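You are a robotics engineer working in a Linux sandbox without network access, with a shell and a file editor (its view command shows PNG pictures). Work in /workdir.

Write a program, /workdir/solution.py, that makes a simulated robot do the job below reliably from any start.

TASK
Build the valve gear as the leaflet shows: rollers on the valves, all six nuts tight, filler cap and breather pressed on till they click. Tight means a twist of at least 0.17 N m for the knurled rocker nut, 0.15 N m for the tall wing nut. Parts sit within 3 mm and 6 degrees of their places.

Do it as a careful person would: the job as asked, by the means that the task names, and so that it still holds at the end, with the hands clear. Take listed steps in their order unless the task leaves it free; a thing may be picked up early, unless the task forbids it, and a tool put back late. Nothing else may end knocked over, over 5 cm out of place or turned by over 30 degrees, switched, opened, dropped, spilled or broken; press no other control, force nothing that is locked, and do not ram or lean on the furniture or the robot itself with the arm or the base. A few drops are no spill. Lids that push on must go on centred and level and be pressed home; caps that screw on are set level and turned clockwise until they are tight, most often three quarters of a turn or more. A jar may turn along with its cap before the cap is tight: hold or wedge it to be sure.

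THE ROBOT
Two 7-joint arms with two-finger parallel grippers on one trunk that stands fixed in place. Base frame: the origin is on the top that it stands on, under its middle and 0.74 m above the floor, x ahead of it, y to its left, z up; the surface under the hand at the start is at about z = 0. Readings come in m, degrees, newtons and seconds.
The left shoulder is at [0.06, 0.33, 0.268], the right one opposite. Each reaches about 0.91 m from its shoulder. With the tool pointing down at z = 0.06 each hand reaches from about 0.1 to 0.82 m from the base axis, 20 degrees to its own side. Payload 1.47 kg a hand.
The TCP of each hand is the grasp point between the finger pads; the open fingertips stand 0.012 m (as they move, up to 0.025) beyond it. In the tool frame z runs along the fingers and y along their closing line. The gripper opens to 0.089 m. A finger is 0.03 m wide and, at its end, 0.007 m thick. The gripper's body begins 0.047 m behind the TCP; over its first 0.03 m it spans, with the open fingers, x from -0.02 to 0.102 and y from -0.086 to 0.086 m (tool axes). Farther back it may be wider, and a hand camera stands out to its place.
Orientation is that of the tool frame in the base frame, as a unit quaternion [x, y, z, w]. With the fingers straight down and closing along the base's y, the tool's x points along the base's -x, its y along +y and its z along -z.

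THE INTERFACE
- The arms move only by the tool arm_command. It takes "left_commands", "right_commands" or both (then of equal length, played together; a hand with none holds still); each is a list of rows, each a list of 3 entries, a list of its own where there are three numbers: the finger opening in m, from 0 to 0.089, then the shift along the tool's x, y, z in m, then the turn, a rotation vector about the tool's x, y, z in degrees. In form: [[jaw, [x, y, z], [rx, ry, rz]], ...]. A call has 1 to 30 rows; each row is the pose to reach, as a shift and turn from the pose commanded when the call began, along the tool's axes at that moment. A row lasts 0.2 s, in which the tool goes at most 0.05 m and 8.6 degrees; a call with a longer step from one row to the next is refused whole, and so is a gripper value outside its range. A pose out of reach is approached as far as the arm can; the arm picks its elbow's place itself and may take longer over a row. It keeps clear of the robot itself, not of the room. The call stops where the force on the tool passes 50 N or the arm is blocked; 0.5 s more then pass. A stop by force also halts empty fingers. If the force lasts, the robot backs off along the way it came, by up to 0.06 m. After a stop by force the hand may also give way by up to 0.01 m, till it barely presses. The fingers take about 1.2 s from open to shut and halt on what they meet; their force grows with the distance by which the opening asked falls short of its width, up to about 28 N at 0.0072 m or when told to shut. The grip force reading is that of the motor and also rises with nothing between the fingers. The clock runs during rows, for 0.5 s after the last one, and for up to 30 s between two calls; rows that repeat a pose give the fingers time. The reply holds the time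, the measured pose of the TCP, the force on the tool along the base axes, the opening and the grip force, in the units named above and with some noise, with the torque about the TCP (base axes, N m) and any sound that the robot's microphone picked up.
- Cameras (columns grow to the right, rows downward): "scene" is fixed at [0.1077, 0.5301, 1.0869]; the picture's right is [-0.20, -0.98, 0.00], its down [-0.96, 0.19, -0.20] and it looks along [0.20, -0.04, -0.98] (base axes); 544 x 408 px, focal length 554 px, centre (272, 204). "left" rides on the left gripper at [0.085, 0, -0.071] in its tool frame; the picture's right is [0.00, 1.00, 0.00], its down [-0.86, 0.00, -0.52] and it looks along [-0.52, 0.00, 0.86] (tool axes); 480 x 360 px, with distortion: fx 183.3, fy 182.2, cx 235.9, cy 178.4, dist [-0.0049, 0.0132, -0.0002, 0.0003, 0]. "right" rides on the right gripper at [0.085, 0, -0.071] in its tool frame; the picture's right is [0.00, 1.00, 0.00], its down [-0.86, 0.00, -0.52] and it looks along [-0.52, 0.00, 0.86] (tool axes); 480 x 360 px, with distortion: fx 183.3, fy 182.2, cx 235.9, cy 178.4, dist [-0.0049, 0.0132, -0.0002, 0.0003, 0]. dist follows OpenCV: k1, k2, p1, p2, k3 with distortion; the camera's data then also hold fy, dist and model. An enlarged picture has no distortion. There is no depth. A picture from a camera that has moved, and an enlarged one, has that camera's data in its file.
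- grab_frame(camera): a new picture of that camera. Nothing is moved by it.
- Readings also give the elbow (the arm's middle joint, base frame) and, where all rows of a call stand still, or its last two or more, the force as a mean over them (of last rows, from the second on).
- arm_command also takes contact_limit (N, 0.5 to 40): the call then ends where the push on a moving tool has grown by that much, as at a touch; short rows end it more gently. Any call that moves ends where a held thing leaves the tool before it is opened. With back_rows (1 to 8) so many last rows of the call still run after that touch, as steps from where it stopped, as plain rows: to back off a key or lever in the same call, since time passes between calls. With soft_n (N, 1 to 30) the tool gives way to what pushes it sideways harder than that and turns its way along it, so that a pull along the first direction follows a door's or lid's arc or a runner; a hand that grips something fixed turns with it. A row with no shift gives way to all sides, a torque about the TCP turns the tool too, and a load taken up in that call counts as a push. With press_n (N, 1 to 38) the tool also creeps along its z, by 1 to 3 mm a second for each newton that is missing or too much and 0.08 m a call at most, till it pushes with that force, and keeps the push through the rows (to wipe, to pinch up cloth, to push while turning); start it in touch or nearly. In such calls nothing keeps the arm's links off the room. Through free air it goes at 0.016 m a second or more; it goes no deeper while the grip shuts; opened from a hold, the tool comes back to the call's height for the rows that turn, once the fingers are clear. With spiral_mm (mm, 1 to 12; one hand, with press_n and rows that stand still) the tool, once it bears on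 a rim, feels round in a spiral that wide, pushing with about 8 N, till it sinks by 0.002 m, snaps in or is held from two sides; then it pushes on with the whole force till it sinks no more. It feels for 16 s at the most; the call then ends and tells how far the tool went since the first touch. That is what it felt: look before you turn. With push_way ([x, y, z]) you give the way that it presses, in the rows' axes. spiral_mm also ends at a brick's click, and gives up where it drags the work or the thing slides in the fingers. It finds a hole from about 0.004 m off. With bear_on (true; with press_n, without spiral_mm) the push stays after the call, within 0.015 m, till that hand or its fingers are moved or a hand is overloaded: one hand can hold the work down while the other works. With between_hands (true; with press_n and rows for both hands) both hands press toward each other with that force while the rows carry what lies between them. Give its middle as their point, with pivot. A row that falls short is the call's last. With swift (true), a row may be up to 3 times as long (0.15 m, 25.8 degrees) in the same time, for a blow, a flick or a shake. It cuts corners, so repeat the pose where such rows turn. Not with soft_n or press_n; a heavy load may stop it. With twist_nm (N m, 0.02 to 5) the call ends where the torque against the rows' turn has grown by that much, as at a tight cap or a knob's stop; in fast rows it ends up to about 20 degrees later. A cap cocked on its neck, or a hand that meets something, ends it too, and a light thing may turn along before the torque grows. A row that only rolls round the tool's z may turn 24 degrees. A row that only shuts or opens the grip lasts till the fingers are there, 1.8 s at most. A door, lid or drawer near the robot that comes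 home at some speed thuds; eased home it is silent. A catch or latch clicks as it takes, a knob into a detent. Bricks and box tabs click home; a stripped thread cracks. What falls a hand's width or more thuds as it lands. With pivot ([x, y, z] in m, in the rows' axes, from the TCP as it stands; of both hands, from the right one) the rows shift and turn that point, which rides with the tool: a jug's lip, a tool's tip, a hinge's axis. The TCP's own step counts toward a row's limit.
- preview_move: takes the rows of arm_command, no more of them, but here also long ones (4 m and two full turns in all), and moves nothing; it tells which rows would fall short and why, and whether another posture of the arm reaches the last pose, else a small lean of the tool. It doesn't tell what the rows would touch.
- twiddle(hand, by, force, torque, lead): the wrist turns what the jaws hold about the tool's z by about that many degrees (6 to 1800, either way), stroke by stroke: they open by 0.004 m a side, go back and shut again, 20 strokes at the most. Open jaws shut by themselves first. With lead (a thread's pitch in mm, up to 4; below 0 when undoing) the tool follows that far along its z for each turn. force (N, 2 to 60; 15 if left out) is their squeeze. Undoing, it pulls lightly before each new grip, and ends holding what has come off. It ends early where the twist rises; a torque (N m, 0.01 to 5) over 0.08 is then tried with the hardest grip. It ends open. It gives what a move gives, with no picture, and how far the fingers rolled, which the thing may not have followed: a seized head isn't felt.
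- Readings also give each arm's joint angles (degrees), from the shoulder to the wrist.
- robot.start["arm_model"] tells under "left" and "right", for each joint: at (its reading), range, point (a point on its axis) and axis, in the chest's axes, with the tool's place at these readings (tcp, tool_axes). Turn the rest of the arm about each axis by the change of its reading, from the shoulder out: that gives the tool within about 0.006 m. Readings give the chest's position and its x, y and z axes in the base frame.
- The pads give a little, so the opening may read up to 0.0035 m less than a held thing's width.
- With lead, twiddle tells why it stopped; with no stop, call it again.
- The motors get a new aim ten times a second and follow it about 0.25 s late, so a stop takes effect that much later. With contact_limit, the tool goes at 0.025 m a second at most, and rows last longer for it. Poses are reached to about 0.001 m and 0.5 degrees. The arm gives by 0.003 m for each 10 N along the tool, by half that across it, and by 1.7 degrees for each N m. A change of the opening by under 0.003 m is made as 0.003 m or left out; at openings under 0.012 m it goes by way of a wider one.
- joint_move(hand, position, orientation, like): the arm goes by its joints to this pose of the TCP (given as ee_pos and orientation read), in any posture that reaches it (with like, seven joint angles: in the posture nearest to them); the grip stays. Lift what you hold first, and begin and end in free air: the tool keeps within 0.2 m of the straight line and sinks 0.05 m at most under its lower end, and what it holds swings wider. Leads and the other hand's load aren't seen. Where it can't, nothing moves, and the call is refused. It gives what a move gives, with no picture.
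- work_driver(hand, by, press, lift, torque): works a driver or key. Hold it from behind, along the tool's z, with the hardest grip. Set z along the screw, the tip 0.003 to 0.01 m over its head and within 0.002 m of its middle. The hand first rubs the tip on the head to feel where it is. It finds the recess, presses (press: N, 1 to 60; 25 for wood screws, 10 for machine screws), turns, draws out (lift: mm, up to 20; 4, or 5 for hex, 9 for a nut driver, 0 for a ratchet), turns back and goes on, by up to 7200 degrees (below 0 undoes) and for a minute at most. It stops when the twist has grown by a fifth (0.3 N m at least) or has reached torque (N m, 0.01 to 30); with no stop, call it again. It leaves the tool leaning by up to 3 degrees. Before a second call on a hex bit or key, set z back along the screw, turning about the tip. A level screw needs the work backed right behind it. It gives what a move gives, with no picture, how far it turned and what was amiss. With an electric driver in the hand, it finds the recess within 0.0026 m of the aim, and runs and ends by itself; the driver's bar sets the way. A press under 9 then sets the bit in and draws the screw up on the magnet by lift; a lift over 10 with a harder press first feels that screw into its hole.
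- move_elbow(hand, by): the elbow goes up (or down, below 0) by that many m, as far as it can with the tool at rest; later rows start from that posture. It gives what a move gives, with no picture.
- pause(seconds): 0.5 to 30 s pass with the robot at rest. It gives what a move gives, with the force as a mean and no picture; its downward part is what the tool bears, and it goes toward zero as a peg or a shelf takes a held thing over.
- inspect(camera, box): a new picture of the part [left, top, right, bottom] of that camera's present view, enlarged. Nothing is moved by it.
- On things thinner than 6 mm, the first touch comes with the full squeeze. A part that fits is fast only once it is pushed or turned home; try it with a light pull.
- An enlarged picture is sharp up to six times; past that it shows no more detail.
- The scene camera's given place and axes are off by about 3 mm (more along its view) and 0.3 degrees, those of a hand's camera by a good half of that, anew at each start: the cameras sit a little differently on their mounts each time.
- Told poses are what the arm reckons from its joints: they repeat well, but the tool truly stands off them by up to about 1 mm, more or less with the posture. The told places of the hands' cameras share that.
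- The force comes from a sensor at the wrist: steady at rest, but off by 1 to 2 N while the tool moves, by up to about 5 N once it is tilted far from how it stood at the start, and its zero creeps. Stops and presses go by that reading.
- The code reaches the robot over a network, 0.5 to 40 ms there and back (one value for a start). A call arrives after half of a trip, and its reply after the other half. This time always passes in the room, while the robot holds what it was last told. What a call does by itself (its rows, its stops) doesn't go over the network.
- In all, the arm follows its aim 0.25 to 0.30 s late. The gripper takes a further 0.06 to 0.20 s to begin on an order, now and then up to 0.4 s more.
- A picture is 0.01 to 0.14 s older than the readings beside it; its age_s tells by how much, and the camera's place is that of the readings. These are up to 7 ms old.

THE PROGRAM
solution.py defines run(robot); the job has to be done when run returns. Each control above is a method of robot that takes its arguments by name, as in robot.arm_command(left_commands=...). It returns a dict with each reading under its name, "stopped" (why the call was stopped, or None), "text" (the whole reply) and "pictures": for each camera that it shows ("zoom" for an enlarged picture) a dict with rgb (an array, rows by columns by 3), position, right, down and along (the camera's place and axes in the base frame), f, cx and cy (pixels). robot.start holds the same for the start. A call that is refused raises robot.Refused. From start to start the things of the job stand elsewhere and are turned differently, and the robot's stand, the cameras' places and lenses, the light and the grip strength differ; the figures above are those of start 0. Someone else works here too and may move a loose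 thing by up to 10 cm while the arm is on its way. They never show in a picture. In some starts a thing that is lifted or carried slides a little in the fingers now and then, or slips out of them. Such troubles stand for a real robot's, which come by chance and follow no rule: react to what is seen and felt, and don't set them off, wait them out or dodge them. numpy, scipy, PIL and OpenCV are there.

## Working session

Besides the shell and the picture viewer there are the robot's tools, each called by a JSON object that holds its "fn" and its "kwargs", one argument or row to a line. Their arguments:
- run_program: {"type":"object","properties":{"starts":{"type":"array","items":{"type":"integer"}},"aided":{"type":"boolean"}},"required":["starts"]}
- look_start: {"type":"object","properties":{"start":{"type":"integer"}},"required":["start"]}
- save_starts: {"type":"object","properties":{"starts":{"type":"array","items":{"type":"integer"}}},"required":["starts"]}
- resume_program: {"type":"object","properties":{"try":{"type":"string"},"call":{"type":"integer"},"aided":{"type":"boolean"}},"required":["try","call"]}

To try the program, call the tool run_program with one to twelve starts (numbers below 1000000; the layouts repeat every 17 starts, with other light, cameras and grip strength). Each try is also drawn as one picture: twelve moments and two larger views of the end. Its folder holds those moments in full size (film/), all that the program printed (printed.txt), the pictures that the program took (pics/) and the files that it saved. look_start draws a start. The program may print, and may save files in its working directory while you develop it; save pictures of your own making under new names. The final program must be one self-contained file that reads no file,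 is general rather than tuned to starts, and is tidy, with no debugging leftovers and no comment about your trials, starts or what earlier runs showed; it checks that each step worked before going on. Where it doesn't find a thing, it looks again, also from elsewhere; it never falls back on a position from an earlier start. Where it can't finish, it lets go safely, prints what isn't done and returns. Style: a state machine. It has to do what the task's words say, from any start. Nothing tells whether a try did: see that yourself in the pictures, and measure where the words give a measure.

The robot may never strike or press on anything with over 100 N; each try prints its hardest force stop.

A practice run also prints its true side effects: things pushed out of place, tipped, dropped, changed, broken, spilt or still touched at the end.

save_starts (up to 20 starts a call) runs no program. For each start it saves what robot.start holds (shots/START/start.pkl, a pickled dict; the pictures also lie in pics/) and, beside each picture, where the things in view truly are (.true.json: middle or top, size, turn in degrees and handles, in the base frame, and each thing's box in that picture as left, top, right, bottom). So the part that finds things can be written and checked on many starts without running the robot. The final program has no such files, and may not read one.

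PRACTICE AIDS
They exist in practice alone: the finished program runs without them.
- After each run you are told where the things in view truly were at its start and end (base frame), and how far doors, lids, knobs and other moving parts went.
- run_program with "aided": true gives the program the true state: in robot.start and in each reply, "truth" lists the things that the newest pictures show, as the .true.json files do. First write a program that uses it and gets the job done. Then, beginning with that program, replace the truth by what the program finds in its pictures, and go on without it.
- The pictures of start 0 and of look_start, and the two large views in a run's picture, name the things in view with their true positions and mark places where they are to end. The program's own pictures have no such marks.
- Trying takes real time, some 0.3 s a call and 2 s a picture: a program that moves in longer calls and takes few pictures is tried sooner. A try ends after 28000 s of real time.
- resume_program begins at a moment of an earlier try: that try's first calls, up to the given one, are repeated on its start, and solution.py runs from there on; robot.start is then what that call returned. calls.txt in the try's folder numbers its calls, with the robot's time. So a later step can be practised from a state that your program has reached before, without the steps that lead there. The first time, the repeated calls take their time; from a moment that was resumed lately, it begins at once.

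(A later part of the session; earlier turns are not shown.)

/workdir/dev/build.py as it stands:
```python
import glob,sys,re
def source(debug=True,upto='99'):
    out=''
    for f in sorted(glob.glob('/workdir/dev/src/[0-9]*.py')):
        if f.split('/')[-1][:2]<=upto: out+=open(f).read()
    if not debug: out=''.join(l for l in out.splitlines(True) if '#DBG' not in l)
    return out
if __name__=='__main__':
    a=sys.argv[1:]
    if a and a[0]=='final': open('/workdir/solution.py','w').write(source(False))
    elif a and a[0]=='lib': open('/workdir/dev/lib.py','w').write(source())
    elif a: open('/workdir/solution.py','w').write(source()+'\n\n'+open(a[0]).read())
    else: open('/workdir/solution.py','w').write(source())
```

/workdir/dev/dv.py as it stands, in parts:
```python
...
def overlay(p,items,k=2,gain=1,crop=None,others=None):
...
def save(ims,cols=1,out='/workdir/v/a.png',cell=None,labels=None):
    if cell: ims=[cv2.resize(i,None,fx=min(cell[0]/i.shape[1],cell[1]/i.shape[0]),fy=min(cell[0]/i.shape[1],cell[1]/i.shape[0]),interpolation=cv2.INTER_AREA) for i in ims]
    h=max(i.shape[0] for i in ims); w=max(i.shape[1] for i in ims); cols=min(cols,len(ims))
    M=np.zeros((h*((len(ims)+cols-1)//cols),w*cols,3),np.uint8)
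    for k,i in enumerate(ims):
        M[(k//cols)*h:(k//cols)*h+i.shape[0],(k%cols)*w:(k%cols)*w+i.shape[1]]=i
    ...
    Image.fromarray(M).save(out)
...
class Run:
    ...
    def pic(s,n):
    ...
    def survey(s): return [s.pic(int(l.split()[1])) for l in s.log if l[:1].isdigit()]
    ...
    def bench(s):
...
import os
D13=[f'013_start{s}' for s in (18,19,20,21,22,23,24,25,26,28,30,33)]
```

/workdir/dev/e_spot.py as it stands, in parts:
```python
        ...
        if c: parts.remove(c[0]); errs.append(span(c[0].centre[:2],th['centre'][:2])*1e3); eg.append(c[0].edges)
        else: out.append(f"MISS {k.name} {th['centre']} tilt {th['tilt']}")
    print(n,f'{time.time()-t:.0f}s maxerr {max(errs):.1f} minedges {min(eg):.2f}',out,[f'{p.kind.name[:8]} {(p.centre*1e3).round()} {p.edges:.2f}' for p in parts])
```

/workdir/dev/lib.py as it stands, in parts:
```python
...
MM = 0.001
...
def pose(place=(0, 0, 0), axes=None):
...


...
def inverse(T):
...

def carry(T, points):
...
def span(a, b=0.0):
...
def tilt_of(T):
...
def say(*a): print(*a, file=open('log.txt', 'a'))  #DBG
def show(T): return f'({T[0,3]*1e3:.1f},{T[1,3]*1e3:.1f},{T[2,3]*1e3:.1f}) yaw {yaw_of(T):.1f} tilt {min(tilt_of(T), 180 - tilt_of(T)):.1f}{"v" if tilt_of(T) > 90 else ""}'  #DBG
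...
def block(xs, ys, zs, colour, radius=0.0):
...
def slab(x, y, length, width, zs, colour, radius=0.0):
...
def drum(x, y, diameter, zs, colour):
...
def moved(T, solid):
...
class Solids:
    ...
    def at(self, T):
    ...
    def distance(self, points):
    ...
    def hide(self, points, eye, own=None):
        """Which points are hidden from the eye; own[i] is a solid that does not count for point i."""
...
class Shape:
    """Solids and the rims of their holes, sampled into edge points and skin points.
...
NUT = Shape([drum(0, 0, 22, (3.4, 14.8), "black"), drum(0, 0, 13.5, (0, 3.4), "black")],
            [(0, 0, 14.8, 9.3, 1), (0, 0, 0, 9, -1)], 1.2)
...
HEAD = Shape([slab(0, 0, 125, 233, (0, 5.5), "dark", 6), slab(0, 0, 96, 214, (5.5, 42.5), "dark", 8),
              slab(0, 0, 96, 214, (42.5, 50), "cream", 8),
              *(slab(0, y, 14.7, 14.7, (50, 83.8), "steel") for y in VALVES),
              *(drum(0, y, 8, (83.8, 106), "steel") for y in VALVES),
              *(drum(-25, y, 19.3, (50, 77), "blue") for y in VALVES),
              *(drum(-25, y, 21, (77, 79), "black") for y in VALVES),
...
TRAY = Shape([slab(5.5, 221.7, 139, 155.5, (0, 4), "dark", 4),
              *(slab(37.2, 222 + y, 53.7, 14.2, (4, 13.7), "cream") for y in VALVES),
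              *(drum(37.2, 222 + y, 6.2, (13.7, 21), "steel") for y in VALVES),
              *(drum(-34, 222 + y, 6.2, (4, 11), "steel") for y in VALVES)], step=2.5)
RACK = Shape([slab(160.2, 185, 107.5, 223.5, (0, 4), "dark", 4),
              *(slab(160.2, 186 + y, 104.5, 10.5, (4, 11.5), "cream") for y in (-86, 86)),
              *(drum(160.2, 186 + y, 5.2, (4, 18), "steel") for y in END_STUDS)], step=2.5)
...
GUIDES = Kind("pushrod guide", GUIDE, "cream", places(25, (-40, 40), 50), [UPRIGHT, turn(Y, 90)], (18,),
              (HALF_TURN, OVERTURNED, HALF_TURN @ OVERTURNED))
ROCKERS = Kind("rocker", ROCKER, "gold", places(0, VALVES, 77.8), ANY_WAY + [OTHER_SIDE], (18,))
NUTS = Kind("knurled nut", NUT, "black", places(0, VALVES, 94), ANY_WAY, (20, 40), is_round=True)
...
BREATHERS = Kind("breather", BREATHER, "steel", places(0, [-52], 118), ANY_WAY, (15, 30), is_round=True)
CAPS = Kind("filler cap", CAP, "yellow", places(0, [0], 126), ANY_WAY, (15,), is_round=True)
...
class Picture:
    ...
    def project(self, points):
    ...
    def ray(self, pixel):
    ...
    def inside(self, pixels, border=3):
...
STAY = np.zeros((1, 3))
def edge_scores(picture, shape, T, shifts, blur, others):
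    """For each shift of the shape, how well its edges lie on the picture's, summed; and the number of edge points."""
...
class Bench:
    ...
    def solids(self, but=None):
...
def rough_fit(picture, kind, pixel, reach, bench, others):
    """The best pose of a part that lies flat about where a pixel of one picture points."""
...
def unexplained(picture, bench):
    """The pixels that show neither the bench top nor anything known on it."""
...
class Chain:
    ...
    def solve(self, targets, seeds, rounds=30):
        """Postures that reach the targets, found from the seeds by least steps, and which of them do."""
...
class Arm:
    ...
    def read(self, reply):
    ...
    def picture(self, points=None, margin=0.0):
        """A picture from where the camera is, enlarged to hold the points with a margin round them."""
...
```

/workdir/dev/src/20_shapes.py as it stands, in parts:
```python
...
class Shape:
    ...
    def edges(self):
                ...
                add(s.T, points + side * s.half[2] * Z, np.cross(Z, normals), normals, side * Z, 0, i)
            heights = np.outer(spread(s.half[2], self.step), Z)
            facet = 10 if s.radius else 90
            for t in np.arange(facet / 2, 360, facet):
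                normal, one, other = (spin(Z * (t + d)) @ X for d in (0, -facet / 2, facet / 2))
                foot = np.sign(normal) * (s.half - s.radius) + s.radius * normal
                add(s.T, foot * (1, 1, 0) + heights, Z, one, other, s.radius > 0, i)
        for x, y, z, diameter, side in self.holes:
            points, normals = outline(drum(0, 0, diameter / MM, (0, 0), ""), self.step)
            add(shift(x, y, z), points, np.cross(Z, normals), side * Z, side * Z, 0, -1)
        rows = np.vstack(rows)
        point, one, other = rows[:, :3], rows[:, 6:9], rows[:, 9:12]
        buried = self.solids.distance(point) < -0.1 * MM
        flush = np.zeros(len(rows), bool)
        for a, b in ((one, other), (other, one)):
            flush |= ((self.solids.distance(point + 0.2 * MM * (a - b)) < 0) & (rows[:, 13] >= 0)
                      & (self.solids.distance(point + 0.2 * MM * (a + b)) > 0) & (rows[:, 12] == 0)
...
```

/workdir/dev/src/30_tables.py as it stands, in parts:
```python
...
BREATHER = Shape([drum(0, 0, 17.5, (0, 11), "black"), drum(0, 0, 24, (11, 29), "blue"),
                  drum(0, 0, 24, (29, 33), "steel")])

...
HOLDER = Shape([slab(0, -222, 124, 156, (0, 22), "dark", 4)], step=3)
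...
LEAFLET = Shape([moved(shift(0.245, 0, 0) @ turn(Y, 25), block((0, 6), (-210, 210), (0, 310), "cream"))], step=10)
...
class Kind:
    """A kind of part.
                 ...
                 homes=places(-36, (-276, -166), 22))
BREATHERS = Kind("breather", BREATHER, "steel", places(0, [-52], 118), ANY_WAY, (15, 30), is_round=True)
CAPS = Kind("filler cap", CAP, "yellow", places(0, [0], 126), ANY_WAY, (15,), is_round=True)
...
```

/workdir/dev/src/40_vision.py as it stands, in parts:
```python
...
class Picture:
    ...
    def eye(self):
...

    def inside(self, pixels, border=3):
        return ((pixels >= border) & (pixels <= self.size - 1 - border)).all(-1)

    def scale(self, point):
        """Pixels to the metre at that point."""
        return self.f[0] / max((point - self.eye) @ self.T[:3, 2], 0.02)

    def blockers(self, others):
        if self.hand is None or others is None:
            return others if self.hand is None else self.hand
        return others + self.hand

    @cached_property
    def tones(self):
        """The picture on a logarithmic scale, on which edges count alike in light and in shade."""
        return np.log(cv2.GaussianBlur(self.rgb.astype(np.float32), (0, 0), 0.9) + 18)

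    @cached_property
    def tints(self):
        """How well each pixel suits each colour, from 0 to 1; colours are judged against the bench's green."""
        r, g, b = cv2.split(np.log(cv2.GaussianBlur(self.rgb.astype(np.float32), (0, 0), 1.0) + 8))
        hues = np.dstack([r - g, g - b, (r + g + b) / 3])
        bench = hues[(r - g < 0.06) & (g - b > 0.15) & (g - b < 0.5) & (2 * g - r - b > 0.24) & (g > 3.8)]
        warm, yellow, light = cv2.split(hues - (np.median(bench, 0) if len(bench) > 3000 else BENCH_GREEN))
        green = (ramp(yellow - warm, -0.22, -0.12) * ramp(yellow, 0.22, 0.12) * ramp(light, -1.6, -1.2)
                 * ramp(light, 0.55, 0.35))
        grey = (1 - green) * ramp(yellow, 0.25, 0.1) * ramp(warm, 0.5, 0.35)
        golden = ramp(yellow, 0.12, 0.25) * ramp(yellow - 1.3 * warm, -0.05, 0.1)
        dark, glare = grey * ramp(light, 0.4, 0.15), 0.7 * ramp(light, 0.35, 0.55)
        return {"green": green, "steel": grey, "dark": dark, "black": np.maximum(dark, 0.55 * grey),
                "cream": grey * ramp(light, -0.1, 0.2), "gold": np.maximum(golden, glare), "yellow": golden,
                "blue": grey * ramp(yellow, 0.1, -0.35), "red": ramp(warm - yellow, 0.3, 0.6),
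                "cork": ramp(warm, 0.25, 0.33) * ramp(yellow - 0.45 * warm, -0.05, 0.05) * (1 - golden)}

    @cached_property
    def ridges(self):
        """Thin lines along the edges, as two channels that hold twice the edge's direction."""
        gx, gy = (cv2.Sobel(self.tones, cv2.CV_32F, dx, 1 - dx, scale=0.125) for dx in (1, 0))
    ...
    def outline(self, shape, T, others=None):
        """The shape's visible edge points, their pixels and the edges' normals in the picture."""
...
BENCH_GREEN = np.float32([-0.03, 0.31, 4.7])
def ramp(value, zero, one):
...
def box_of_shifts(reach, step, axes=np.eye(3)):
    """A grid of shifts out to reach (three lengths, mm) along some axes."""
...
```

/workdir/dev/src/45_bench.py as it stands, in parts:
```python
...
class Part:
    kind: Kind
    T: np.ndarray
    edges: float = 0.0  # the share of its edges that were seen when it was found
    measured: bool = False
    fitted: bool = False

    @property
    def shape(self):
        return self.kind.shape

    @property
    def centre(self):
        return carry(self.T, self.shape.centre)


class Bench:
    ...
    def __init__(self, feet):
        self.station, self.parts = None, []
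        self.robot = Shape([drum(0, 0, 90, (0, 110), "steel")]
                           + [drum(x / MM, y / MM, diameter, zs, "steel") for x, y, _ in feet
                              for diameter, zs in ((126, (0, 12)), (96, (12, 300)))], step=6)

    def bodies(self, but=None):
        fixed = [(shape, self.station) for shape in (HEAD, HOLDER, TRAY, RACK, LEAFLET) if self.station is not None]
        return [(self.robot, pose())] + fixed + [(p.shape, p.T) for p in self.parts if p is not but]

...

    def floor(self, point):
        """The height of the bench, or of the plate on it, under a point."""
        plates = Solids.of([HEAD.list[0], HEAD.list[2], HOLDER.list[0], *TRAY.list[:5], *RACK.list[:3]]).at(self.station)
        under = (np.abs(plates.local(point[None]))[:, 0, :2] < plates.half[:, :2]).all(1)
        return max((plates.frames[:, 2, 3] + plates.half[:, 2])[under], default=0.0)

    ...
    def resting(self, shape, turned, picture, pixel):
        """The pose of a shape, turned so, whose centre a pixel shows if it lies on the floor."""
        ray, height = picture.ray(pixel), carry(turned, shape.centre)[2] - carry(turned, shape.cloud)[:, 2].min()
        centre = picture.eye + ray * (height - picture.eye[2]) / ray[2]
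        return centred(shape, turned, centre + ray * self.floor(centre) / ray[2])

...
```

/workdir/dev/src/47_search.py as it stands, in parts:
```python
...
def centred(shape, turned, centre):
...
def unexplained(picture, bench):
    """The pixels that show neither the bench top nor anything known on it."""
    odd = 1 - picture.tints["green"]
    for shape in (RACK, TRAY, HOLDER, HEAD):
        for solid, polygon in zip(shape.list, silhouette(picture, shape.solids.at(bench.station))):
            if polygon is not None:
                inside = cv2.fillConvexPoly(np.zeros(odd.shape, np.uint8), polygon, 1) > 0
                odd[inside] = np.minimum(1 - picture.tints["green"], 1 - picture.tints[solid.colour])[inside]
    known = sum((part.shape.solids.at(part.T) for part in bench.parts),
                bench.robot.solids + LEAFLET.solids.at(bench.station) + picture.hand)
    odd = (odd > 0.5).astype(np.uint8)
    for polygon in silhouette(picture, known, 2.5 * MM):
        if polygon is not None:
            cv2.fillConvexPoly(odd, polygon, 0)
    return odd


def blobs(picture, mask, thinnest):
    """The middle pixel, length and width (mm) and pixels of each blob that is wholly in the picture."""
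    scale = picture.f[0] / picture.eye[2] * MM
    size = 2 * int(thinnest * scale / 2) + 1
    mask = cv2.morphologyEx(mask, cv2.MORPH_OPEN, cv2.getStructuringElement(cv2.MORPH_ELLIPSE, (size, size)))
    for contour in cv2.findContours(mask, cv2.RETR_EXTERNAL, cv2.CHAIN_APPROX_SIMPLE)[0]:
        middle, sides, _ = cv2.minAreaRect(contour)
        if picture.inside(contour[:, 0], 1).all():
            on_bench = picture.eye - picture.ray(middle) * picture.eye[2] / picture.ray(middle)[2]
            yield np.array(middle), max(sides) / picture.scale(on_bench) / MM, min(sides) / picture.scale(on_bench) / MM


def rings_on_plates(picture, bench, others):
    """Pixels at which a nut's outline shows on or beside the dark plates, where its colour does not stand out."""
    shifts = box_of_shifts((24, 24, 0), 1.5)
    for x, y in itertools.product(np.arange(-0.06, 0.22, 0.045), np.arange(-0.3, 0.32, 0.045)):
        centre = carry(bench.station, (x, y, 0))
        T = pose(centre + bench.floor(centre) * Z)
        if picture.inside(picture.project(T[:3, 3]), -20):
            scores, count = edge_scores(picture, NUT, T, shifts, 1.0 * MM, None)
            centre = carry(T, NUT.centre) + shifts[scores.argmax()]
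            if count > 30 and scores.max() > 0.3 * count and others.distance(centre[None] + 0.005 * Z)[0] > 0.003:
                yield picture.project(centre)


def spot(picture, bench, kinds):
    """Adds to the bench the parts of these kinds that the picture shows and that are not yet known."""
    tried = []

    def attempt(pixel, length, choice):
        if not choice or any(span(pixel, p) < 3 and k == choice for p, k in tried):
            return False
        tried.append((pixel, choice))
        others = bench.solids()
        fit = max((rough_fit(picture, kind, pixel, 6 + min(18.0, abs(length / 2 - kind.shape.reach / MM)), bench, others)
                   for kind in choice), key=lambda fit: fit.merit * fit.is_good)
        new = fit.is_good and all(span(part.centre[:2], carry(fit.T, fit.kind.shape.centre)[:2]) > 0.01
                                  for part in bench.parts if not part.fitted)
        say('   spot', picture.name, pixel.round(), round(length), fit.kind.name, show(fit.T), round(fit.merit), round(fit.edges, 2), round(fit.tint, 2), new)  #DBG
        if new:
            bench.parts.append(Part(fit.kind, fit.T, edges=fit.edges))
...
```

```bash
cd /workdir; cat > /tmp/a.py <<'E'
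from dv import *
ims=[];labs=[]
cases=[(18,(0.117,0.477,0.01)),(18,(0.273,0.643,0.014)),(19,(0.098,0.131,0.01)),(20,(0.281,0.738,0.017)),(20,(0.473,0.514,0.005)),(22,(0.328,0.435,0.018)),(26,(0.326,0.491,0.01)),(28,(0.323,0.525,0.009)),(30,(0.383,0.485,0.008)),(30,(0.357,0.813,0.008))]
for s,c in cases:
    r=Run(f'013_start{s}'); b=r.bench(); c=np.array(c)
    p=next(p for p in r.survey() if p.inside(p.project(c),30)); px=p.project(c); o=b.solids()
    u,v=px.astype(int); cr=lambda im,k:im[max(0,v-50)*k:(v+50)*k,max(0,u-50)*k:(u+50)*k]
    ims.append(cv2.resize(cr(p.rgb,1),None,fx=3,fy=3,interpolation=cv2.INTER_CUBIC)); labs.append(s)
    m=unexplained(p,b); rd=np.clip(np.linalg.norm(p.ridges,axis=2),0,1)
    ims.append(cv2.resize(cr(np.dstack([rd*255,rd*255,m*200]).astype(np.uint8),1),None,fx=3,fy=3,interpolation=cv2.INTER_NEAREST)); labs.append('')
    out=[]
    for k in (ROCKERS,GUIDES,NUTS,BREATHERS):
        f=rough_fit(p,k,px,6,b,o); e,n=edge_scores(p,k.shape,f.T,STAY,0.7*MM,o); out.append(f'{k.name[:7]} m{f.merit:.0f} e{f.edges:.2f} r{e[0]/max(n,1):.2f} n{n} t{f.tint:.2f}')
    print(s,' | '.join(out))
save(ims,6,labels=labs)
E
./py /tmp/a.py
```

```text
18 rocker m85 e0.68 r0.40 n313 t0.45 | pushrod m102 e0.65 r0.46 n180 t0.70 | knurled m14 e0.44 r0.32 n143 t0.43 | breathe m19 e0.32 r0.24 n66 t0.64Traceback (most recent call last):
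  File "/tmp/a.py", line 6, in <module>
    p=next(p for p in r.survey() if p.inside(p.project(c),30)); px=p.project(c); o=b.solids()
StopIteration
```

View /workdir/v/a.png

```text
The path /workdir/v/a.png does not exist. Please provide a valid path.
```

```bash
cd /workdir; sed -i 's/p=next(p for p in r.survey() if p.inside(p.project(c),30));/p=next(p for bd in (50,30,0) for p in r.survey() if p.inside(p.project(c),bd));/' /tmp/a.py; ./py /tmp/a.py
```

```text
18 rocker m85 e0.68 r0.40 n313 t0.45 | pushrod m102 e0.65 r0.46 n180 t0.70 | knurled m14 e0.44 r0.32 n143 t0.43 | breathe m19 e0.32 r0.24 n66 t0.64
18 rocker m100 e0.42 r0.34 n244 t0.77 | pushrod m-44 e0.27 r0.22 n134 t0.08 | knurled m-19 e0.38 r0.33 n123 t0.00 | breathe m-46 e0.20 r0.09 n115 t0.37
19 rocker m105 e0.61 r0.45 n258 t0.53 | pushrod m125 e0.69 r0.49 n175 t0.80 | knurled m46 e0.58 r0.44 n163 t0.50 | breathe m33 e0.34 r0.26 n60 t0.76
20 rocker m32 e0.26 r0.16 n147 t0.80 | pushrod m-44 e0.47 r0.37 n92 t0.06 | knurled m-4 e0.34 r0.25 n82 t0.14 | breathe m-55 e0.22 r0.11 n102 t0.26
20 rocker m64 e0.39 r0.31 n351 t0.53 | pushrod m237 e0.80 r0.67 n197 t0.95 | knurled m53 e0.50 r0.47 n147 t0.55 | breathe m13 e0.24 r0.16 n137 t0.61
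22 rocker m90 e0.51 r0.33 n367 t0.58 | pushrod m142 e0.44 r0.39 n188 t0.92 | knurled m38 e0.50 r0.40 n136 t0.57 | breathe m58 e0.27 r0.25 n73 t0.99
26 rocker m34 e0.34 r0.29 n276 t0.48 | pushrod m135 e0.40 r0.37 n193 t0.90 | knurled m53 e0.50 r0.47 n160 t0.52 | breathe m29 e0.34 r0.29 n105 t0.62
28 rocker m-114 e0.21 r0.17 n346 t0.06 | pushrod m-88 e0.22 r0.14 n193 t0.06 | knurled m104 e0.61 r0.62 n136 t0.89 | breathe m95 e0.55 r0.49 n176 t0.63
30 rocker m-135 e0.17 r0.12 n291 t0.00 | pushrod m-87 e0.13 r0.08 n191 t0.26 | knurled m66 e0.58 r0.52 n137 t0.65 | breathe m72 e0.53 r0.55 n132 t0.53
30 rocker m-123 e0.24 r0.14 n282 t0.00 | pushrod m-76 e0.11 r0.03 n96 t0.18 | knurled m94 e0.64 r0.60 n136 t0.80 | breathe m79 e0.60 r0.55 n124 t0.63
```

View /workdir/v/a.png

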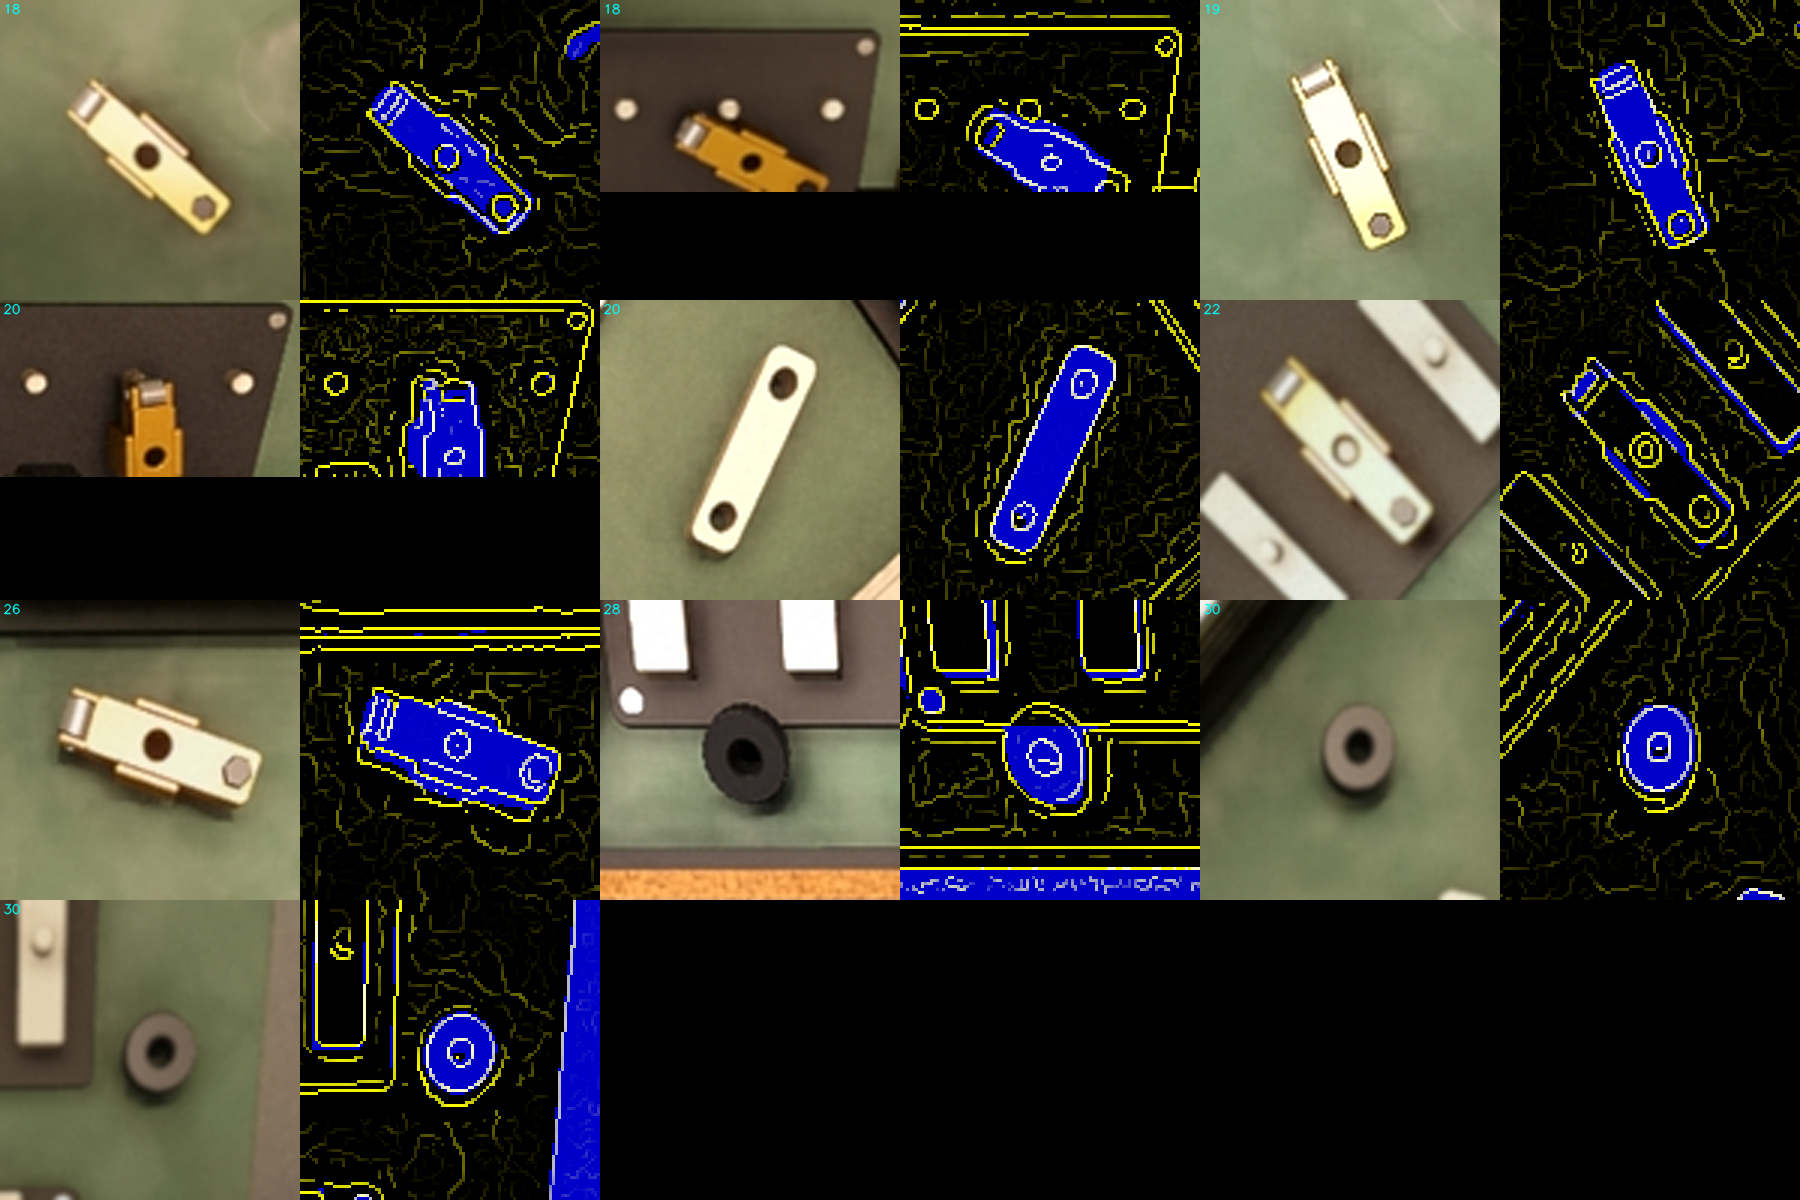

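```bash
cd /workdir; python3 - <<'E'
f='dev/src/40_vision.py'; s=open(f).read()
a=s.index('        hues = np.dstack'); b=s.index('    @cached_property\n    def ridges')
s=s[:a]+'''        hues = np.dstack([r - g, g - b, (r + g + b) / 3])
        bare = (r - g < 0.06) & (g - b > 0.15) & (g - b < 0.5) & (2 * g - r - b > 0.24) & (g > 3.8)
        hues = hues - (np.median(hues[bare], 0) if bare.sum() > 3000 else BENCH_GREEN)
        local = cv2.blur(cv2.blur(np.dstack([hues * bare[..., None], bare]), (61, 61)), (61, 61))
        warm, yellow, light = cv2.split(hues - local[..., :3] / (local[..., 3:] + 0.03))
        green = (ramp(yellow - warm, -0.22, -0.12) * ramp(yellow, 0.22, 0.12) * ramp(light, -1.4, -1.0)
                 * ramp(light, 0.4, 0.25))
        grey = (1 - green) * ramp(yellow, 0.25, 0.1) * ramp(warm, 0.5, 0.35)
        golden = ramp(yellow, 0.12, 0.25) * ramp(yellow - 1.3 * warm, -0.05, 0.1)
        dark, bright = grey * ramp(light, 0.3, 0.1), ramp(light, 0.15, 0.3)
        return {"green": green, "steel": grey, "dark": dark, "black": dark, "cream": grey * ramp(light, -0.1, 0.2),
                "gold": np.maximum(golden, 0.75 * bright), "yellow": golden,
                "blue": grey * ramp(yellow, 0.1, -0.35), "red": ramp(warm - yellow, 0.3, 0.6),
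                "cork": ramp(warm, 0.25, 0.33) * ramp(yellow - 0.45 * warm, -0.05, 0.05) * (1 - golden)}

'''+s[b:]
open(f,'w').write(s)
f='dev/src/30_tables.py'; s=open(f).read()
s=s.replace('drum(0, 0, 24, (29, 33), "steel")','drum(0, 0, 24, (29, 33), "cream")')
s=s.replace('Kind("breather", BREATHER, "steel"','Kind("breather", BREATHER, "cream"')
open(f,'w').write(s)
f='dev/src/45_bench.py'; s=open(f).read()
a=s.index('        self.robot = Shape'); b=s.index('    def bodies')
s=s[:a]+'''        base = [drum(0, 0, 126, (0, 12), "steel"), drum(0, 0, 96, (12, 300), "steel"),
                block((-112, -40), (-32, 32), (0, 60), "steel")]
        self.robot = Shape([drum(0, 0, 90, (0, 110), "steel"), slab(0, 0, 100, 170, (85, 125), "black")]
                           + [moved(pose(foot), solid) for foot in feet for solid in base], step=6)

'''+s[b:]
open(f,'w').write(s)
E
cat > /tmp/a.py <<'E'
from dv import *
ims=[]
for s,k in ((21,3),(19,1),(33,2),(28,3)):
    r=Run(f'013_start{s}'); b=r.bench(); ps=sorted(r.survey(),key=lambda p:span(p.eye[:2],(0.05,0.05))); p=ps[0]
    ims.append(overlay(p,[(b.robot,pose()),(LEAFLET,r.H),(HOLDER,r.H)],k=1,gain=1.5))
r=Run('013_start21'); p=r.survey()[5]; ims.append(overlay(p,[(b.robot,pose())],k=1,gain=1.5))
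r=Run('013_start23'); ims.append(overlay(r.pic(min(r.meta)),[(b.robot,pose()),(LEAFLET,r.H)],k=1,gain=1.5))
save(ims,3)
E
./py /tmp/a.py
```

```text
(no output)
```

View /workdir/v/a.png

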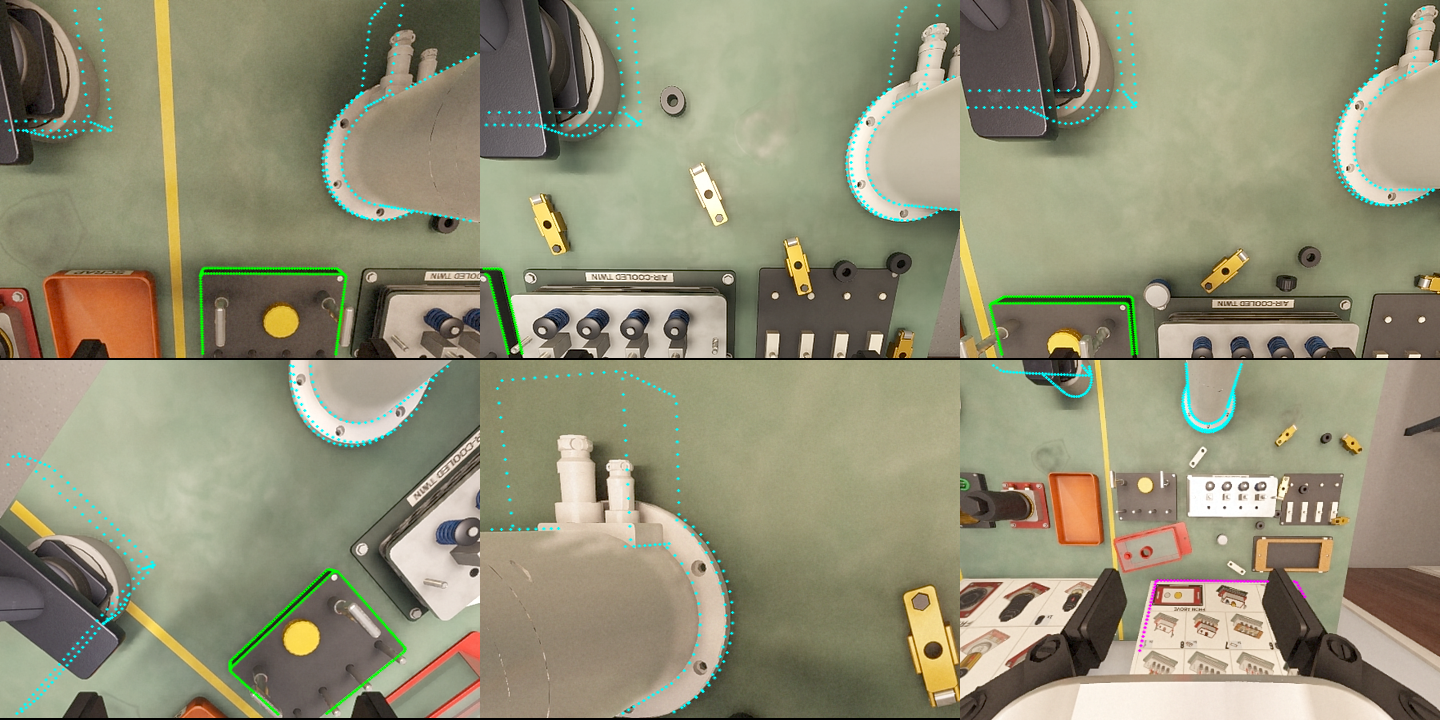

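```bash
cd /workdir; cat > /tmp/a.py <<'E'
from dv import *
P=[]
for s in (21,19,33,28):
    r=Run(f'013_start{s}'); P.append(sorted(r.survey(),key=lambda p:span(p.eye[:2],(0.05,0.05)))[0])
def tri(obs):
    A=np.zeros((3,3));b=np.zeros(3)
    for i,px in obs:
        d=P[i].ray(px); M=np.eye(3)-np.outer(d,d); A+=M; b+=M@P[i].eye
    x=np.linalg.solve(A,b); return x.round(3),[round(span(P[i].project(x),px)) for i,px in obs]
print(tri([(0,(20,165)),(1,(72,158)),(2,(92,137)),(3,(97,317))]))
print(tri([(0,(40,2)),(1,(80,2)),(2,(93,2)),(3,(2,178))]))
print([p.eye.round(2) for p in P])
E
./py /tmp/a.py
```

```text
(array([0.082, 0.079, 0.217]), [41, 13, 22, 44])
(array([0.006, 0.066, 0.158]), [33, 16, 43, 44])
[array([0.08, 0.17, 0.34]), array([0.09, 0.15, 0.34]), array([0.11, 0.13, 0.34]), array([0.08, 0.14, 0.34])]
```

```bash
cd /workdir; python3 - <<'E'
f='dev/src/45_bench.py'; s=open(f).read()
s=s.replace(''', slab(0, 0, 100, 170, (85, 125), "black")]
                           + [moved''',''']
                           + [moved''').replace('block((-112, -40), (-32, 32), (0, 60), "steel")','block((-108, -40), (-30, 30), (0, 45), "steel")')
s=s.replace('''        self.station, self.parts = None, []
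''','''        self.station, self.parts, self.mirages = None, [], []
''')
s=s.replace('''    def floor(self''','''    def covers(self, points):
        """Which points lie on this station's share of the bench."""
        x, y, _ = carry(inverse(self.station), points).T
        return (x > -0.33) & (x < 0.25) & (y > -0.33) & (y < 0.4) & (self.robot.solids.distance(points) > 0.004)

    def floor(self''')
open(f,'w').write(s)
f='dev/src/47_search.py'; s=open(f).read()
s=s.replace('''    for shape in (RACK, TRAY, HOLDER, HEAD):''','''    for shape in (RACK, TRAY, HOLDER):''')
s=s.replace("bench.robot.solids + LEAFLET.solids.at(bench.station) + picture.hand)","bench.robot.solids + (LEAFLET.solids + HEAD.solids).at(bench.station) + picture.hand)")
a=s.index('def blobs')
s=s[:a]+'''def blobs(picture, mask, thinnest):
    """The middle pixel and the length (mm) of each blob in a mask that is no thinner than so many millimetres."""
    size = 2 * int(thinnest * MM * picture.f[0] / picture.eye[2] / 2) + 1
    mask = cv2.morphologyEx(mask, cv2.MORPH_OPEN, cv2.getStructuringElement(cv2.MORPH_ELLIPSE, (size, size)))
    for contour in cv2.findContours(mask, cv2.RETR_EXTERNAL, cv2.CHAIN_APPROX_SIMPLE)[0]:
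        middle, sides, _ = cv2.minAreaRect(contour)
        if picture.inside(contour[:, 0], 1).all():
            yield np.array(middle), max(sides) / picture.scale(picture.on_level(middle, 0.01)) / MM


def rings_on_plates(picture, bench):
    """Pixels at which a nut's outline shows on or beside the dark plates, where its colour does not stand out."""
    shifts, others = box_of_shifts((24, 24, 0), 1.5), bench.solids()
    for x, y in itertools.product(np.arange(-0.06, 0.22, 0.045), np.arange(-0.3, 0.32, 0.045)):
        centre = carry(bench.station, (x, y, 0))
        T = pose(centre + min(bench.floor(centre), 0.022) * Z)
        if picture.inside(picture.project(T[:3, 3]), -20):
            scores, count = edge_scores(picture, NUT, T, shifts, 1.0 * MM, None)
            top = carry(T, (0, 0, 0.015)) + shifts[scores.argmax()]
            if count > 30 and scores.max() > 0.35 * count and not others.hide(top[None], picture.eye)[0]:
                yield picture.project(top - 0.0075 * Z)


def spot(picture, bench, kinds):
    """Adds to the bench the parts of these kinds that the picture shows and that are not yet known."""
    tried = []

    def attempt(pixel, length, choice):
        if (not choice or any(span(pixel, p) < 3 and k == choice for p, k in tried)
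                or not bench.covers(picture.on_level(pixel, 0.01)[None])[0]):
            return False
        tried.append((pixel, choice))
        others = bench.solids()
        fit = max((rough_fit(picture, kind, pixel, 6 + min(18.0, abs(length / 2 - kind.shape.reach / MM)), bench, others)
                   for kind in choice), key=lambda fit: fit.merit * fit.is_good)
        centre = carry(fit.T, fit.kind.shape.centre)
        taken = [part.centre for part in bench.parts if not part.fitted] + bench.mirages
        new = fit.is_good and all(span(centre[:2], other[:2]) > 0.01 for other in taken)
        say('   spot', picture.name, pixel.round(), round(length), fit.kind.name, show(fit.T), round(fit.merit), round(fit.edges, 2), round(fit.tint, 2), new)  #DBG
        if new:
            bench.parts.append(Part(fit.kind, fit.T, fit.edges * fit.tint))
        return new

    for kind in (k for k in kinds if k.tint in ("cork", "red", "yellow")):
        size = 2 * kind.shape.reach / MM
        mask = cv2.dilate(unexplained(picture, bench) & (picture.tints[kind.tint] > 0.5), np.ones((3, 3)))
        for pixel, length in blobs(picture, mask, 0 if size > 100 else 10):
            if 0.7 * size < length < 1.25 * size:
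                attempt(pixel, length, [kind])
    small = [k for k in kinds if k.shape.reach < 0.05]
    for _ in range(3):
        if not any([attempt(pixel, length, [k for k in small if length > 0.9 * k.shape.reach / MM])
                    for pixel, length in blobs(picture, unexplained(picture, bench), 5) if 12 < length < 110]):
            break
    if NUTS in kinds:
        for pixel in list(rings_on_plates(picture, bench)):
            attempt(pixel, 26, [NUTS])
'''
open(f,'w').write(s)
f='dev/src/45_bench.py'; s=open(f).read()
s=s.replace('''    edges: float = 0.0  # the share of its edges that were seen when it was found''','''    clarity: float = 0.0  # how plainly it showed when it was found''')
s=s.replace('''        ray, height = picture.ray(pixel), carry(turned, shape.centre)[2] - carry(turned, shape.cloud)[:, 2].min()
        centre = picture.eye + ray * (height - picture.eye[2]) / ray[2]
        return centred(shape, turned, centre + ray * self.floor(centre) / ray[2])''','''        height = carry(turned, shape.centre)[2] - carry(turned, shape.cloud)[:, 2].min()
        floor = self.floor(picture.on_level(pixel, height + 0.01))
        return centred(shape, turned, picture.on_level(pixel, height + floor * (floor < 0.03)))''')
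open(f,'w').write(s)
f='dev/src/40_vision.py'; s=open(f).read()
s=s.replace('''    def inside(self''','''    def on_level(self, pixel, height):
        """The point at that height which a pixel shows."""
        ray = self.ray(pixel)
        return self.eye + ray * (height - self.eye[2]) / min(ray[2], -0.05)

    def inside(self''')
open(f,'w').write(s)
f='dev/e_spot.py'; s=open(f).read()
s=s.replace('.edges','.clarity').replace('{(p.centre*1e3).round()}','{(carry(inverse(r.H),p.centre)[:2]*1e3).round().astype(int)}').replace("p.kind.name[:8]","p.kind.name[-4:]").replace("tilt {th['tilt']}","")
s=s.replace("    parts=[","    pickle.dump([(p.kind.name,p.T,p.clarity) for p in b.parts],open(r.d+'/spots.pkl','wb'))\n    parts=[")
open(f,'w').write(s)
E
cat > dev/both.sh <<'E'
#!/bin/bash
cd /workdir; (./py $1 013_start{18,19,20,21,22,23} > /tmp/o1 2>&1 & ./py $1 013_start{24,25,26,28,30,33} > /tmp/o2 2>&1; wait); cat /tmp/o1 /tmp/o2 | tr -d "'" | sed 's/013_start//'
E
chmod +x dev/both.sh; rm -f /tmp/spot.log; dev/both.sh dev/e_spot.py
```

```text
18 7s maxerr 5.9 minedges 0.39 [MISS rocker [0.273, 0.643, 0.014] ] [ther [ 64 -93] 0.45]
19 9s maxerr 3.4 minedges 0.41 [MISS rocker [0.17, 0.225, 0.013] ] [ cap [-74 180] 0.52,  cap [-64 182] 0.56, ther [79 68] 0.60,  cap [ -36 -218] 0.86, uide [ 37 281] 0.38]
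20 9s maxerr 3.5 minedges 0.33 [MISS rocker [0.281, 0.738, 0.017] , MISS rocker [0.156, 0.764, 0.01] ] [ther [ -13 -140] 0.30, ther [ -15 -129] 0.47,  cap [ -37 -222] 0.86,  cap [-133  275] 0.33,  cap [-143  279] 0.60]
21 7s maxerr 3.5 minedges 0.39 [MISS rocker [0.113, 0.696, 0.01] , MISS rocker [0.411, 0.417, 0.011] , MISS pushrod guide [0.359, 0.441, 0.005] , MISS pushrod guide [0.437, 0.42, 0.005] , MISS gasket [0.392, 0.575, 0.01] ] [ cap [-120  248] 0.26,  nut [ 47 110] 0.38,  cap [ -10 -212] 0.73, ther [ 72 -68] 0.55,  nut [116  80] 0.59]
22 8s maxerr 3.2 minedges 0.42 [MISS rocker [0.224, 0.223, 0.013] , MISS rocker [0.328, 0.435, 0.018] , MISS rocker [0.089, 0.123, 0.01] ] [ cap [-70  27] 0.38, ther [-86 -85] 0.44, uide [-198  -71] 0.58,  nut [-228 -131] 0.58]
23 10s maxerr 4.0 minedges 0.41 [MISS rocker [0.35, 0.696, 0.013] , MISS rocker [0.155, 0.692, 0.01] , MISS rocker [0.266, 0.531, 0.012] ] [ cap [-26 136] 0.47,  cap [-133  295] 0.43,  cap [-37 137] 0.47,  cap [ 61 294] 0.38,  cap [-14 139] 0.23,  cap [ 64 308] 0.34, ther [113 -21] 0.44,  nut [168 156] 0.38,  cap [ -28 -220] 0.78]
24 9s maxerr 4.7 minedges 0.39 [MISS rocker [0.274, 0.596, 0.016] ] [ther [-195  148] 0.86,  cap [ -14 -228] 0.75,  nut [-60 174] 0.32,  nut [-56 279] 0.25,  nut [116  78] 0.29]
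25 7s maxerr 3.1 minedges 0.43 [MISS rocker [0.328, 0.495, 0.018] , MISS rocker [0.306, 0.425, 0.014] , MISS knurled nut [0.364, 0.555, 0.012] ] [ther [-44 136] 0.38,  cap [ 21 138] 0.27,  cap [ -37 -226] 0.88]
26 9s maxerr 3.7 minedges 0.29 [MISS rocker [0.326, 0.491, 0.01] ] [uide [ 85 -50] 0.40,  cap [   4 -311] 0.17,  cap [ -20 -222] 0.72,  nut [ -52 -294] 0.39, ther [-140  -94] 0.79]
28 8s maxerr 2.6 minedges 0.35 [MISS rocker [0.389, 0.664, 0.01] , MISS rocker [0.162, 0.42, 0.01] , MISS knurled nut [0.501, 0.586, 0.008] ] [ cap [-87  84] 0.38,  cap [139 316] 0.39,  cap [153 321] 0.46, ther [75 22] 0.44,  cap [ -37 -216] 0.90,  nut [117  79] 0.25]
30 10s maxerr 7.3 minedges 0.40 [MISS rocker [0.084, 0.521, 0.01] , MISS rocker [0.181, 0.805, 0.01] , MISS knurled nut [0.383, 0.485, 0.008] , MISS knurled nut [0.357, 0.813, 0.008] ] [ther [-138  103] 0.60, uide [-209   31] 0.47, ther [ 70 320] 0.39,  cap [ -10 -223] 0.78, ther [ 96 -10] 0.31,  cap [-101  306] 0.45,  cap [-112  315] 0.65]
33 12s maxerr 2.6 minedges 0.39 [MISS rocker [0.183, 0.506, 0.01] , MISS rocker [0.13, 0.423, 0.01] ] [ther [ -76 -109] 0.36,  nut [-239 -265] 0.45,  nut [-239 -229] 0.37,  cap [-113  314] 0.46,  cap [-97 316] 0.48, uide [-158  227] 0.41,  nut [-227 -120] 0.49]
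```

```bash
cd /workdir; python3 - <<'E'
f='dev/src/20_shapes.py'; s=open(f).read()
s=s.replace('''outline(drum(0, 0, diameter / MM, (0, 0), ""), self.step)''','''outline(drum(0, 0, diameter / MM, (0, 0), ""), 0.4 * self.step)''')
open(f,'w').write(s)
f='dev/src/40_vision.py'; s=open(f).read()
s=s.replace('''"gold": np.maximum(golden, 0.75 * bright), "yellow": golden,''','''"gold": np.maximum(golden, 0.35 + 0.5 * bright - 0.35 * dark), "yellow": golden,''')
open(f,'w').write(s)
f='dev/src/47_search.py'; s=open(f).read()
s=s.replace('''    for kind in (k for k in kinds if k.tint in ("cork", "red", "yellow")):
        size = 2 * kind.shape.reach / MM
        mask = cv2.dilate(unexplained(picture, bench) & (picture.tints[kind.tint] > 0.5), np.ones((3, 3)))
        for pixel, length in blobs(picture, mask, 0 if size > 100 else 10):
            if 0.7 * size < length < 1.25 * size:
                attempt(pixel, length, [kind])
    small = [k for k in kinds if k.shape.reach < 0.05]
''','''    small = [k for k in kinds if k.shape.reach < 0.05]
    for kind in (k for k in kinds if k not in small):
        mask = cv2.dilate(unexplained(picture, bench) & (picture.tints[kind.tint] > 0.5), np.ones((3, 3)))
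        for pixel, length in blobs(picture, mask, 0):
            if 1.4 < length * MM / kind.shape.reach < 2.5:
                attempt(pixel, length, [kind])
''')
open(f,'w').write(s)
E
rm -f /tmp/spot.log; dev/both.sh dev/e_spot.py
```

```text
18 7s maxerr 5.7 minedges 0.38 [MISS rocker [0.117, 0.477, 0.01] , MISS rocker [0.273, 0.643, 0.014] ] [uide [-173   86] 0.63, ther [ 64 -93] 0.45]
19 11s maxerr 3.4 minedges 0.47 [] [ther [79 68] 0.60,  cap [ -36 -218] 0.86, uide [ 37 281] 0.31,  nut [111  84] 0.26]
20 10s maxerr 3.5 minedges 0.36 [MISS rocker [0.281, 0.738, 0.017] ] [ther [ -13 -140] 0.30, ther [ -15 -129] 0.47,  cap [ -37 -222] 0.86]
21 8s maxerr 11.8 minedges 0.24 [MISS rocker [0.411, 0.417, 0.011] , MISS pushrod guide [0.359, 0.441, 0.005] , MISS gasket [0.392, 0.575, 0.01] ] [ nut [ 47 110] 0.38,  cap [ -10 -212] 0.73, ther [ 72 -68] 0.55, ther [188 -39] 0.25]
22 10s maxerr 3.2 minedges 0.40 [MISS rocker [0.224, 0.223, 0.013] , MISS rocker [0.328, 0.435, 0.018] , MISS rocker [0.089, 0.123, 0.01] ] [ cap [-73  20] 0.51, ther [-86 -85] 0.44, uide [-198  -71] 0.64,  nut [-228 -131] 0.58]
23 12s maxerr 4.0 minedges 0.39 [MISS rocker [0.35, 0.696, 0.013] ] [ cap [ 61 293] 0.35,  cap [ 65 308] 0.32, ther [113 -21] 0.44,  nut [168 156] 0.38,  cap [ -28 -220] 0.78]
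24 11s maxerr 4.7 minedges 0.39 [MISS rocker [0.274, 0.596, 0.016] ] [ther [-195  148] 0.86,  cap [ -14 -228] 0.77,  nut [-60 174] 0.35,  nut [-56 279] 0.25,  nut [116  79] 0.41]
25 9s maxerr 3.1 minedges 0.41 [MISS rocker [0.328, 0.495, 0.018] , MISS knurled nut [0.364, 0.555, 0.012] ] [ther [-44 136] 0.38,  cap [ -37 -226] 0.84]
26 11s maxerr 4.3 minedges 0.29 [] [ cap [   4 -311] 0.17,  cap [ -20 -222] 0.73,  nut [ -56 -293] 0.53, ther [-140  -94] 0.79]
28 11s maxerr 2.5 minedges 0.41 [MISS knurled nut [0.501, 0.586, 0.008] ] [ nut [ 42 138] 0.27, ther [75 22] 0.44,  cap [ -37 -216] 0.90,  nut [117  79] 0.20]
30 12s maxerr 7.3 minedges 0.38 [MISS rocker [0.463, 0.796, 0.012] , MISS rocker [0.084, 0.521, 0.01] , MISS rocker [0.133, 0.447, 0.01] ] [ther [-138  103] 0.60,  cap [-148  -49] 0.52, uide [-205   31] 0.64,  cap [-159  -43] 0.47,  cap [181 303] 0.55,  cap [169 303] 0.38,  cap [ -10 -223] 0.78]
33 13s maxerr 2.5 minedges 0.35 [] [ cap [ -26 -218] 0.25, ther [ -76 -109] 0.36,  nut [-239 -266] 0.53, ther [-247 -226] 0.32,  nut [-236 -212] 0.44,  nut [-229 -128] 0.38]
```

```bash
cd /workdir; cat > /tmp/a.py <<'E'
from dv import *
ims=[];labs=[]
cases=[(18,(0.117,0.477,0.01),ROCKERS),(21,(0.411,0.417,0.011),ROCKERS),(21,(0.359,0.441,0.005),GUIDES),(22,(0.224,0.223,0.013),ROCKERS),(22,(0.089,0.123,0.01),ROCKERS),(23,(0.35,0.696,0.013),ROCKERS),(25,(0.328,0.495,0.018),ROCKERS),(25,(0.364,0.555,0.012),NUTS),(28,(0.501,0.586,0.008),NUTS),(30,(0.463,0.796,0.012),ROCKERS),(30,(0.084,0.521,0.01),ROCKERS),(30,(0.133,0.447,0.01),ROCKERS)]
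for s,c,K in cases:
    r=Run(f'013_start{s}'); b=r.bench(); c=np.array(c)
    p=next(p for bd in (50,30,0) for p in r.survey() if p.inside(p.project(c),bd)); px=p.project(c); o=b.solids()
    u,v=px.astype(int); cr=lambda im,k:im[max(0,v-50)*k:(v+50)*k,max(0,u-50)*k:(u+50)*k]
    out=[]
    for k in (K,GUIDES,CAPS):
        f=rough_fit(p,k,px,6,b,o); out.append(f'{k.name[:7]} m{f.merit:.0f} e{f.edges:.2f} t{f.tint:.2f} tilt{tilt_of(f.T):.0f}')
        if len(out)==1: ims.append(cr(overlay(p,[(k.shape,f.T)],k=3),3)); labs.append(s)
    m=unexplained(p,b); ims.append(cv2.resize(cr(np.dstack([p.tints[K.tint]*255,p.tints['green']*120,m*200]).astype(np.uint8),1),None,fx=3,fy=3,interpolation=cv2.INTER_NEAREST)); labs.append('')
    print(s,' | '.join(out))
save(ims,6,labels=labs,cell=(260,260))
E
./py /tmp/a.py
```

```text
18 rocker m182 e0.67 t0.82 tilt7 | pushrod m173 e0.72 t0.87 tilt96 | filler  m68 e0.67 t0.02 tilt83
21 rocker m175 e0.58 t0.80 tilt170 | pushrod m118 e0.49 t0.78 tilt6 | filler  m24 e0.54 t0.02 tilt88
21 pushrod m305 e0.85 t1.00 tilt7 | pushrod m305 e0.85 t1.00 tilt7 | filler  m78 e0.62 t0.00 tilt89
22 rocker m133 e0.37 t0.87 tilt176 | pushrod m27 e0.62 t0.09 tilt100 | filler  m182 e0.66 t0.89 tilt81
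22 rocker m164 e0.56 t0.82 tilt176 | pushrod m174 e0.71 t0.89 tilt90 | filler  m-41 e0.67 t0.00 tilt89
23 rocker m120 e0.41 t0.80 tilt173 | pushrod m-46 e0.38 t0.06 tilt96 | filler  m130 e0.44 t0.82 tilt91
25 rocker m246 e0.61 t0.75 tilt171 | pushrod m180 e0.64 t0.81 tilt97 | filler  m42 e0.44 t0.01 tilt91
25 knurled m98 e0.83 t0.43 tilt5 | pushrod m8 e0.37 t0.34 tilt93 | filler  m-31 e0.34 t0.00 tilt88
28 knurled m120 e0.83 t0.79 tilt1 | pushrod m-139 e0.13 t0.00 tilt92 | filler  m-24 e0.37 t0.00 tilt170
30 rocker m152 e0.52 t0.85 tilt5 | pushrod m23 e0.59 t0.07 tilt85 | filler  m146 e0.51 t0.96 tilt83
30 rocker m166 e0.56 t0.83 tilt175 | pushrod m169 e0.70 t0.90 tilt93 | filler  m33 e0.53 t0.00 tilt87
30 rocker m184 e0.51 t0.85 tilt6 | pushrod m47 e0.67 t0.07 tilt97 | filler  m190 e0.61 t0.97 tilt83
```

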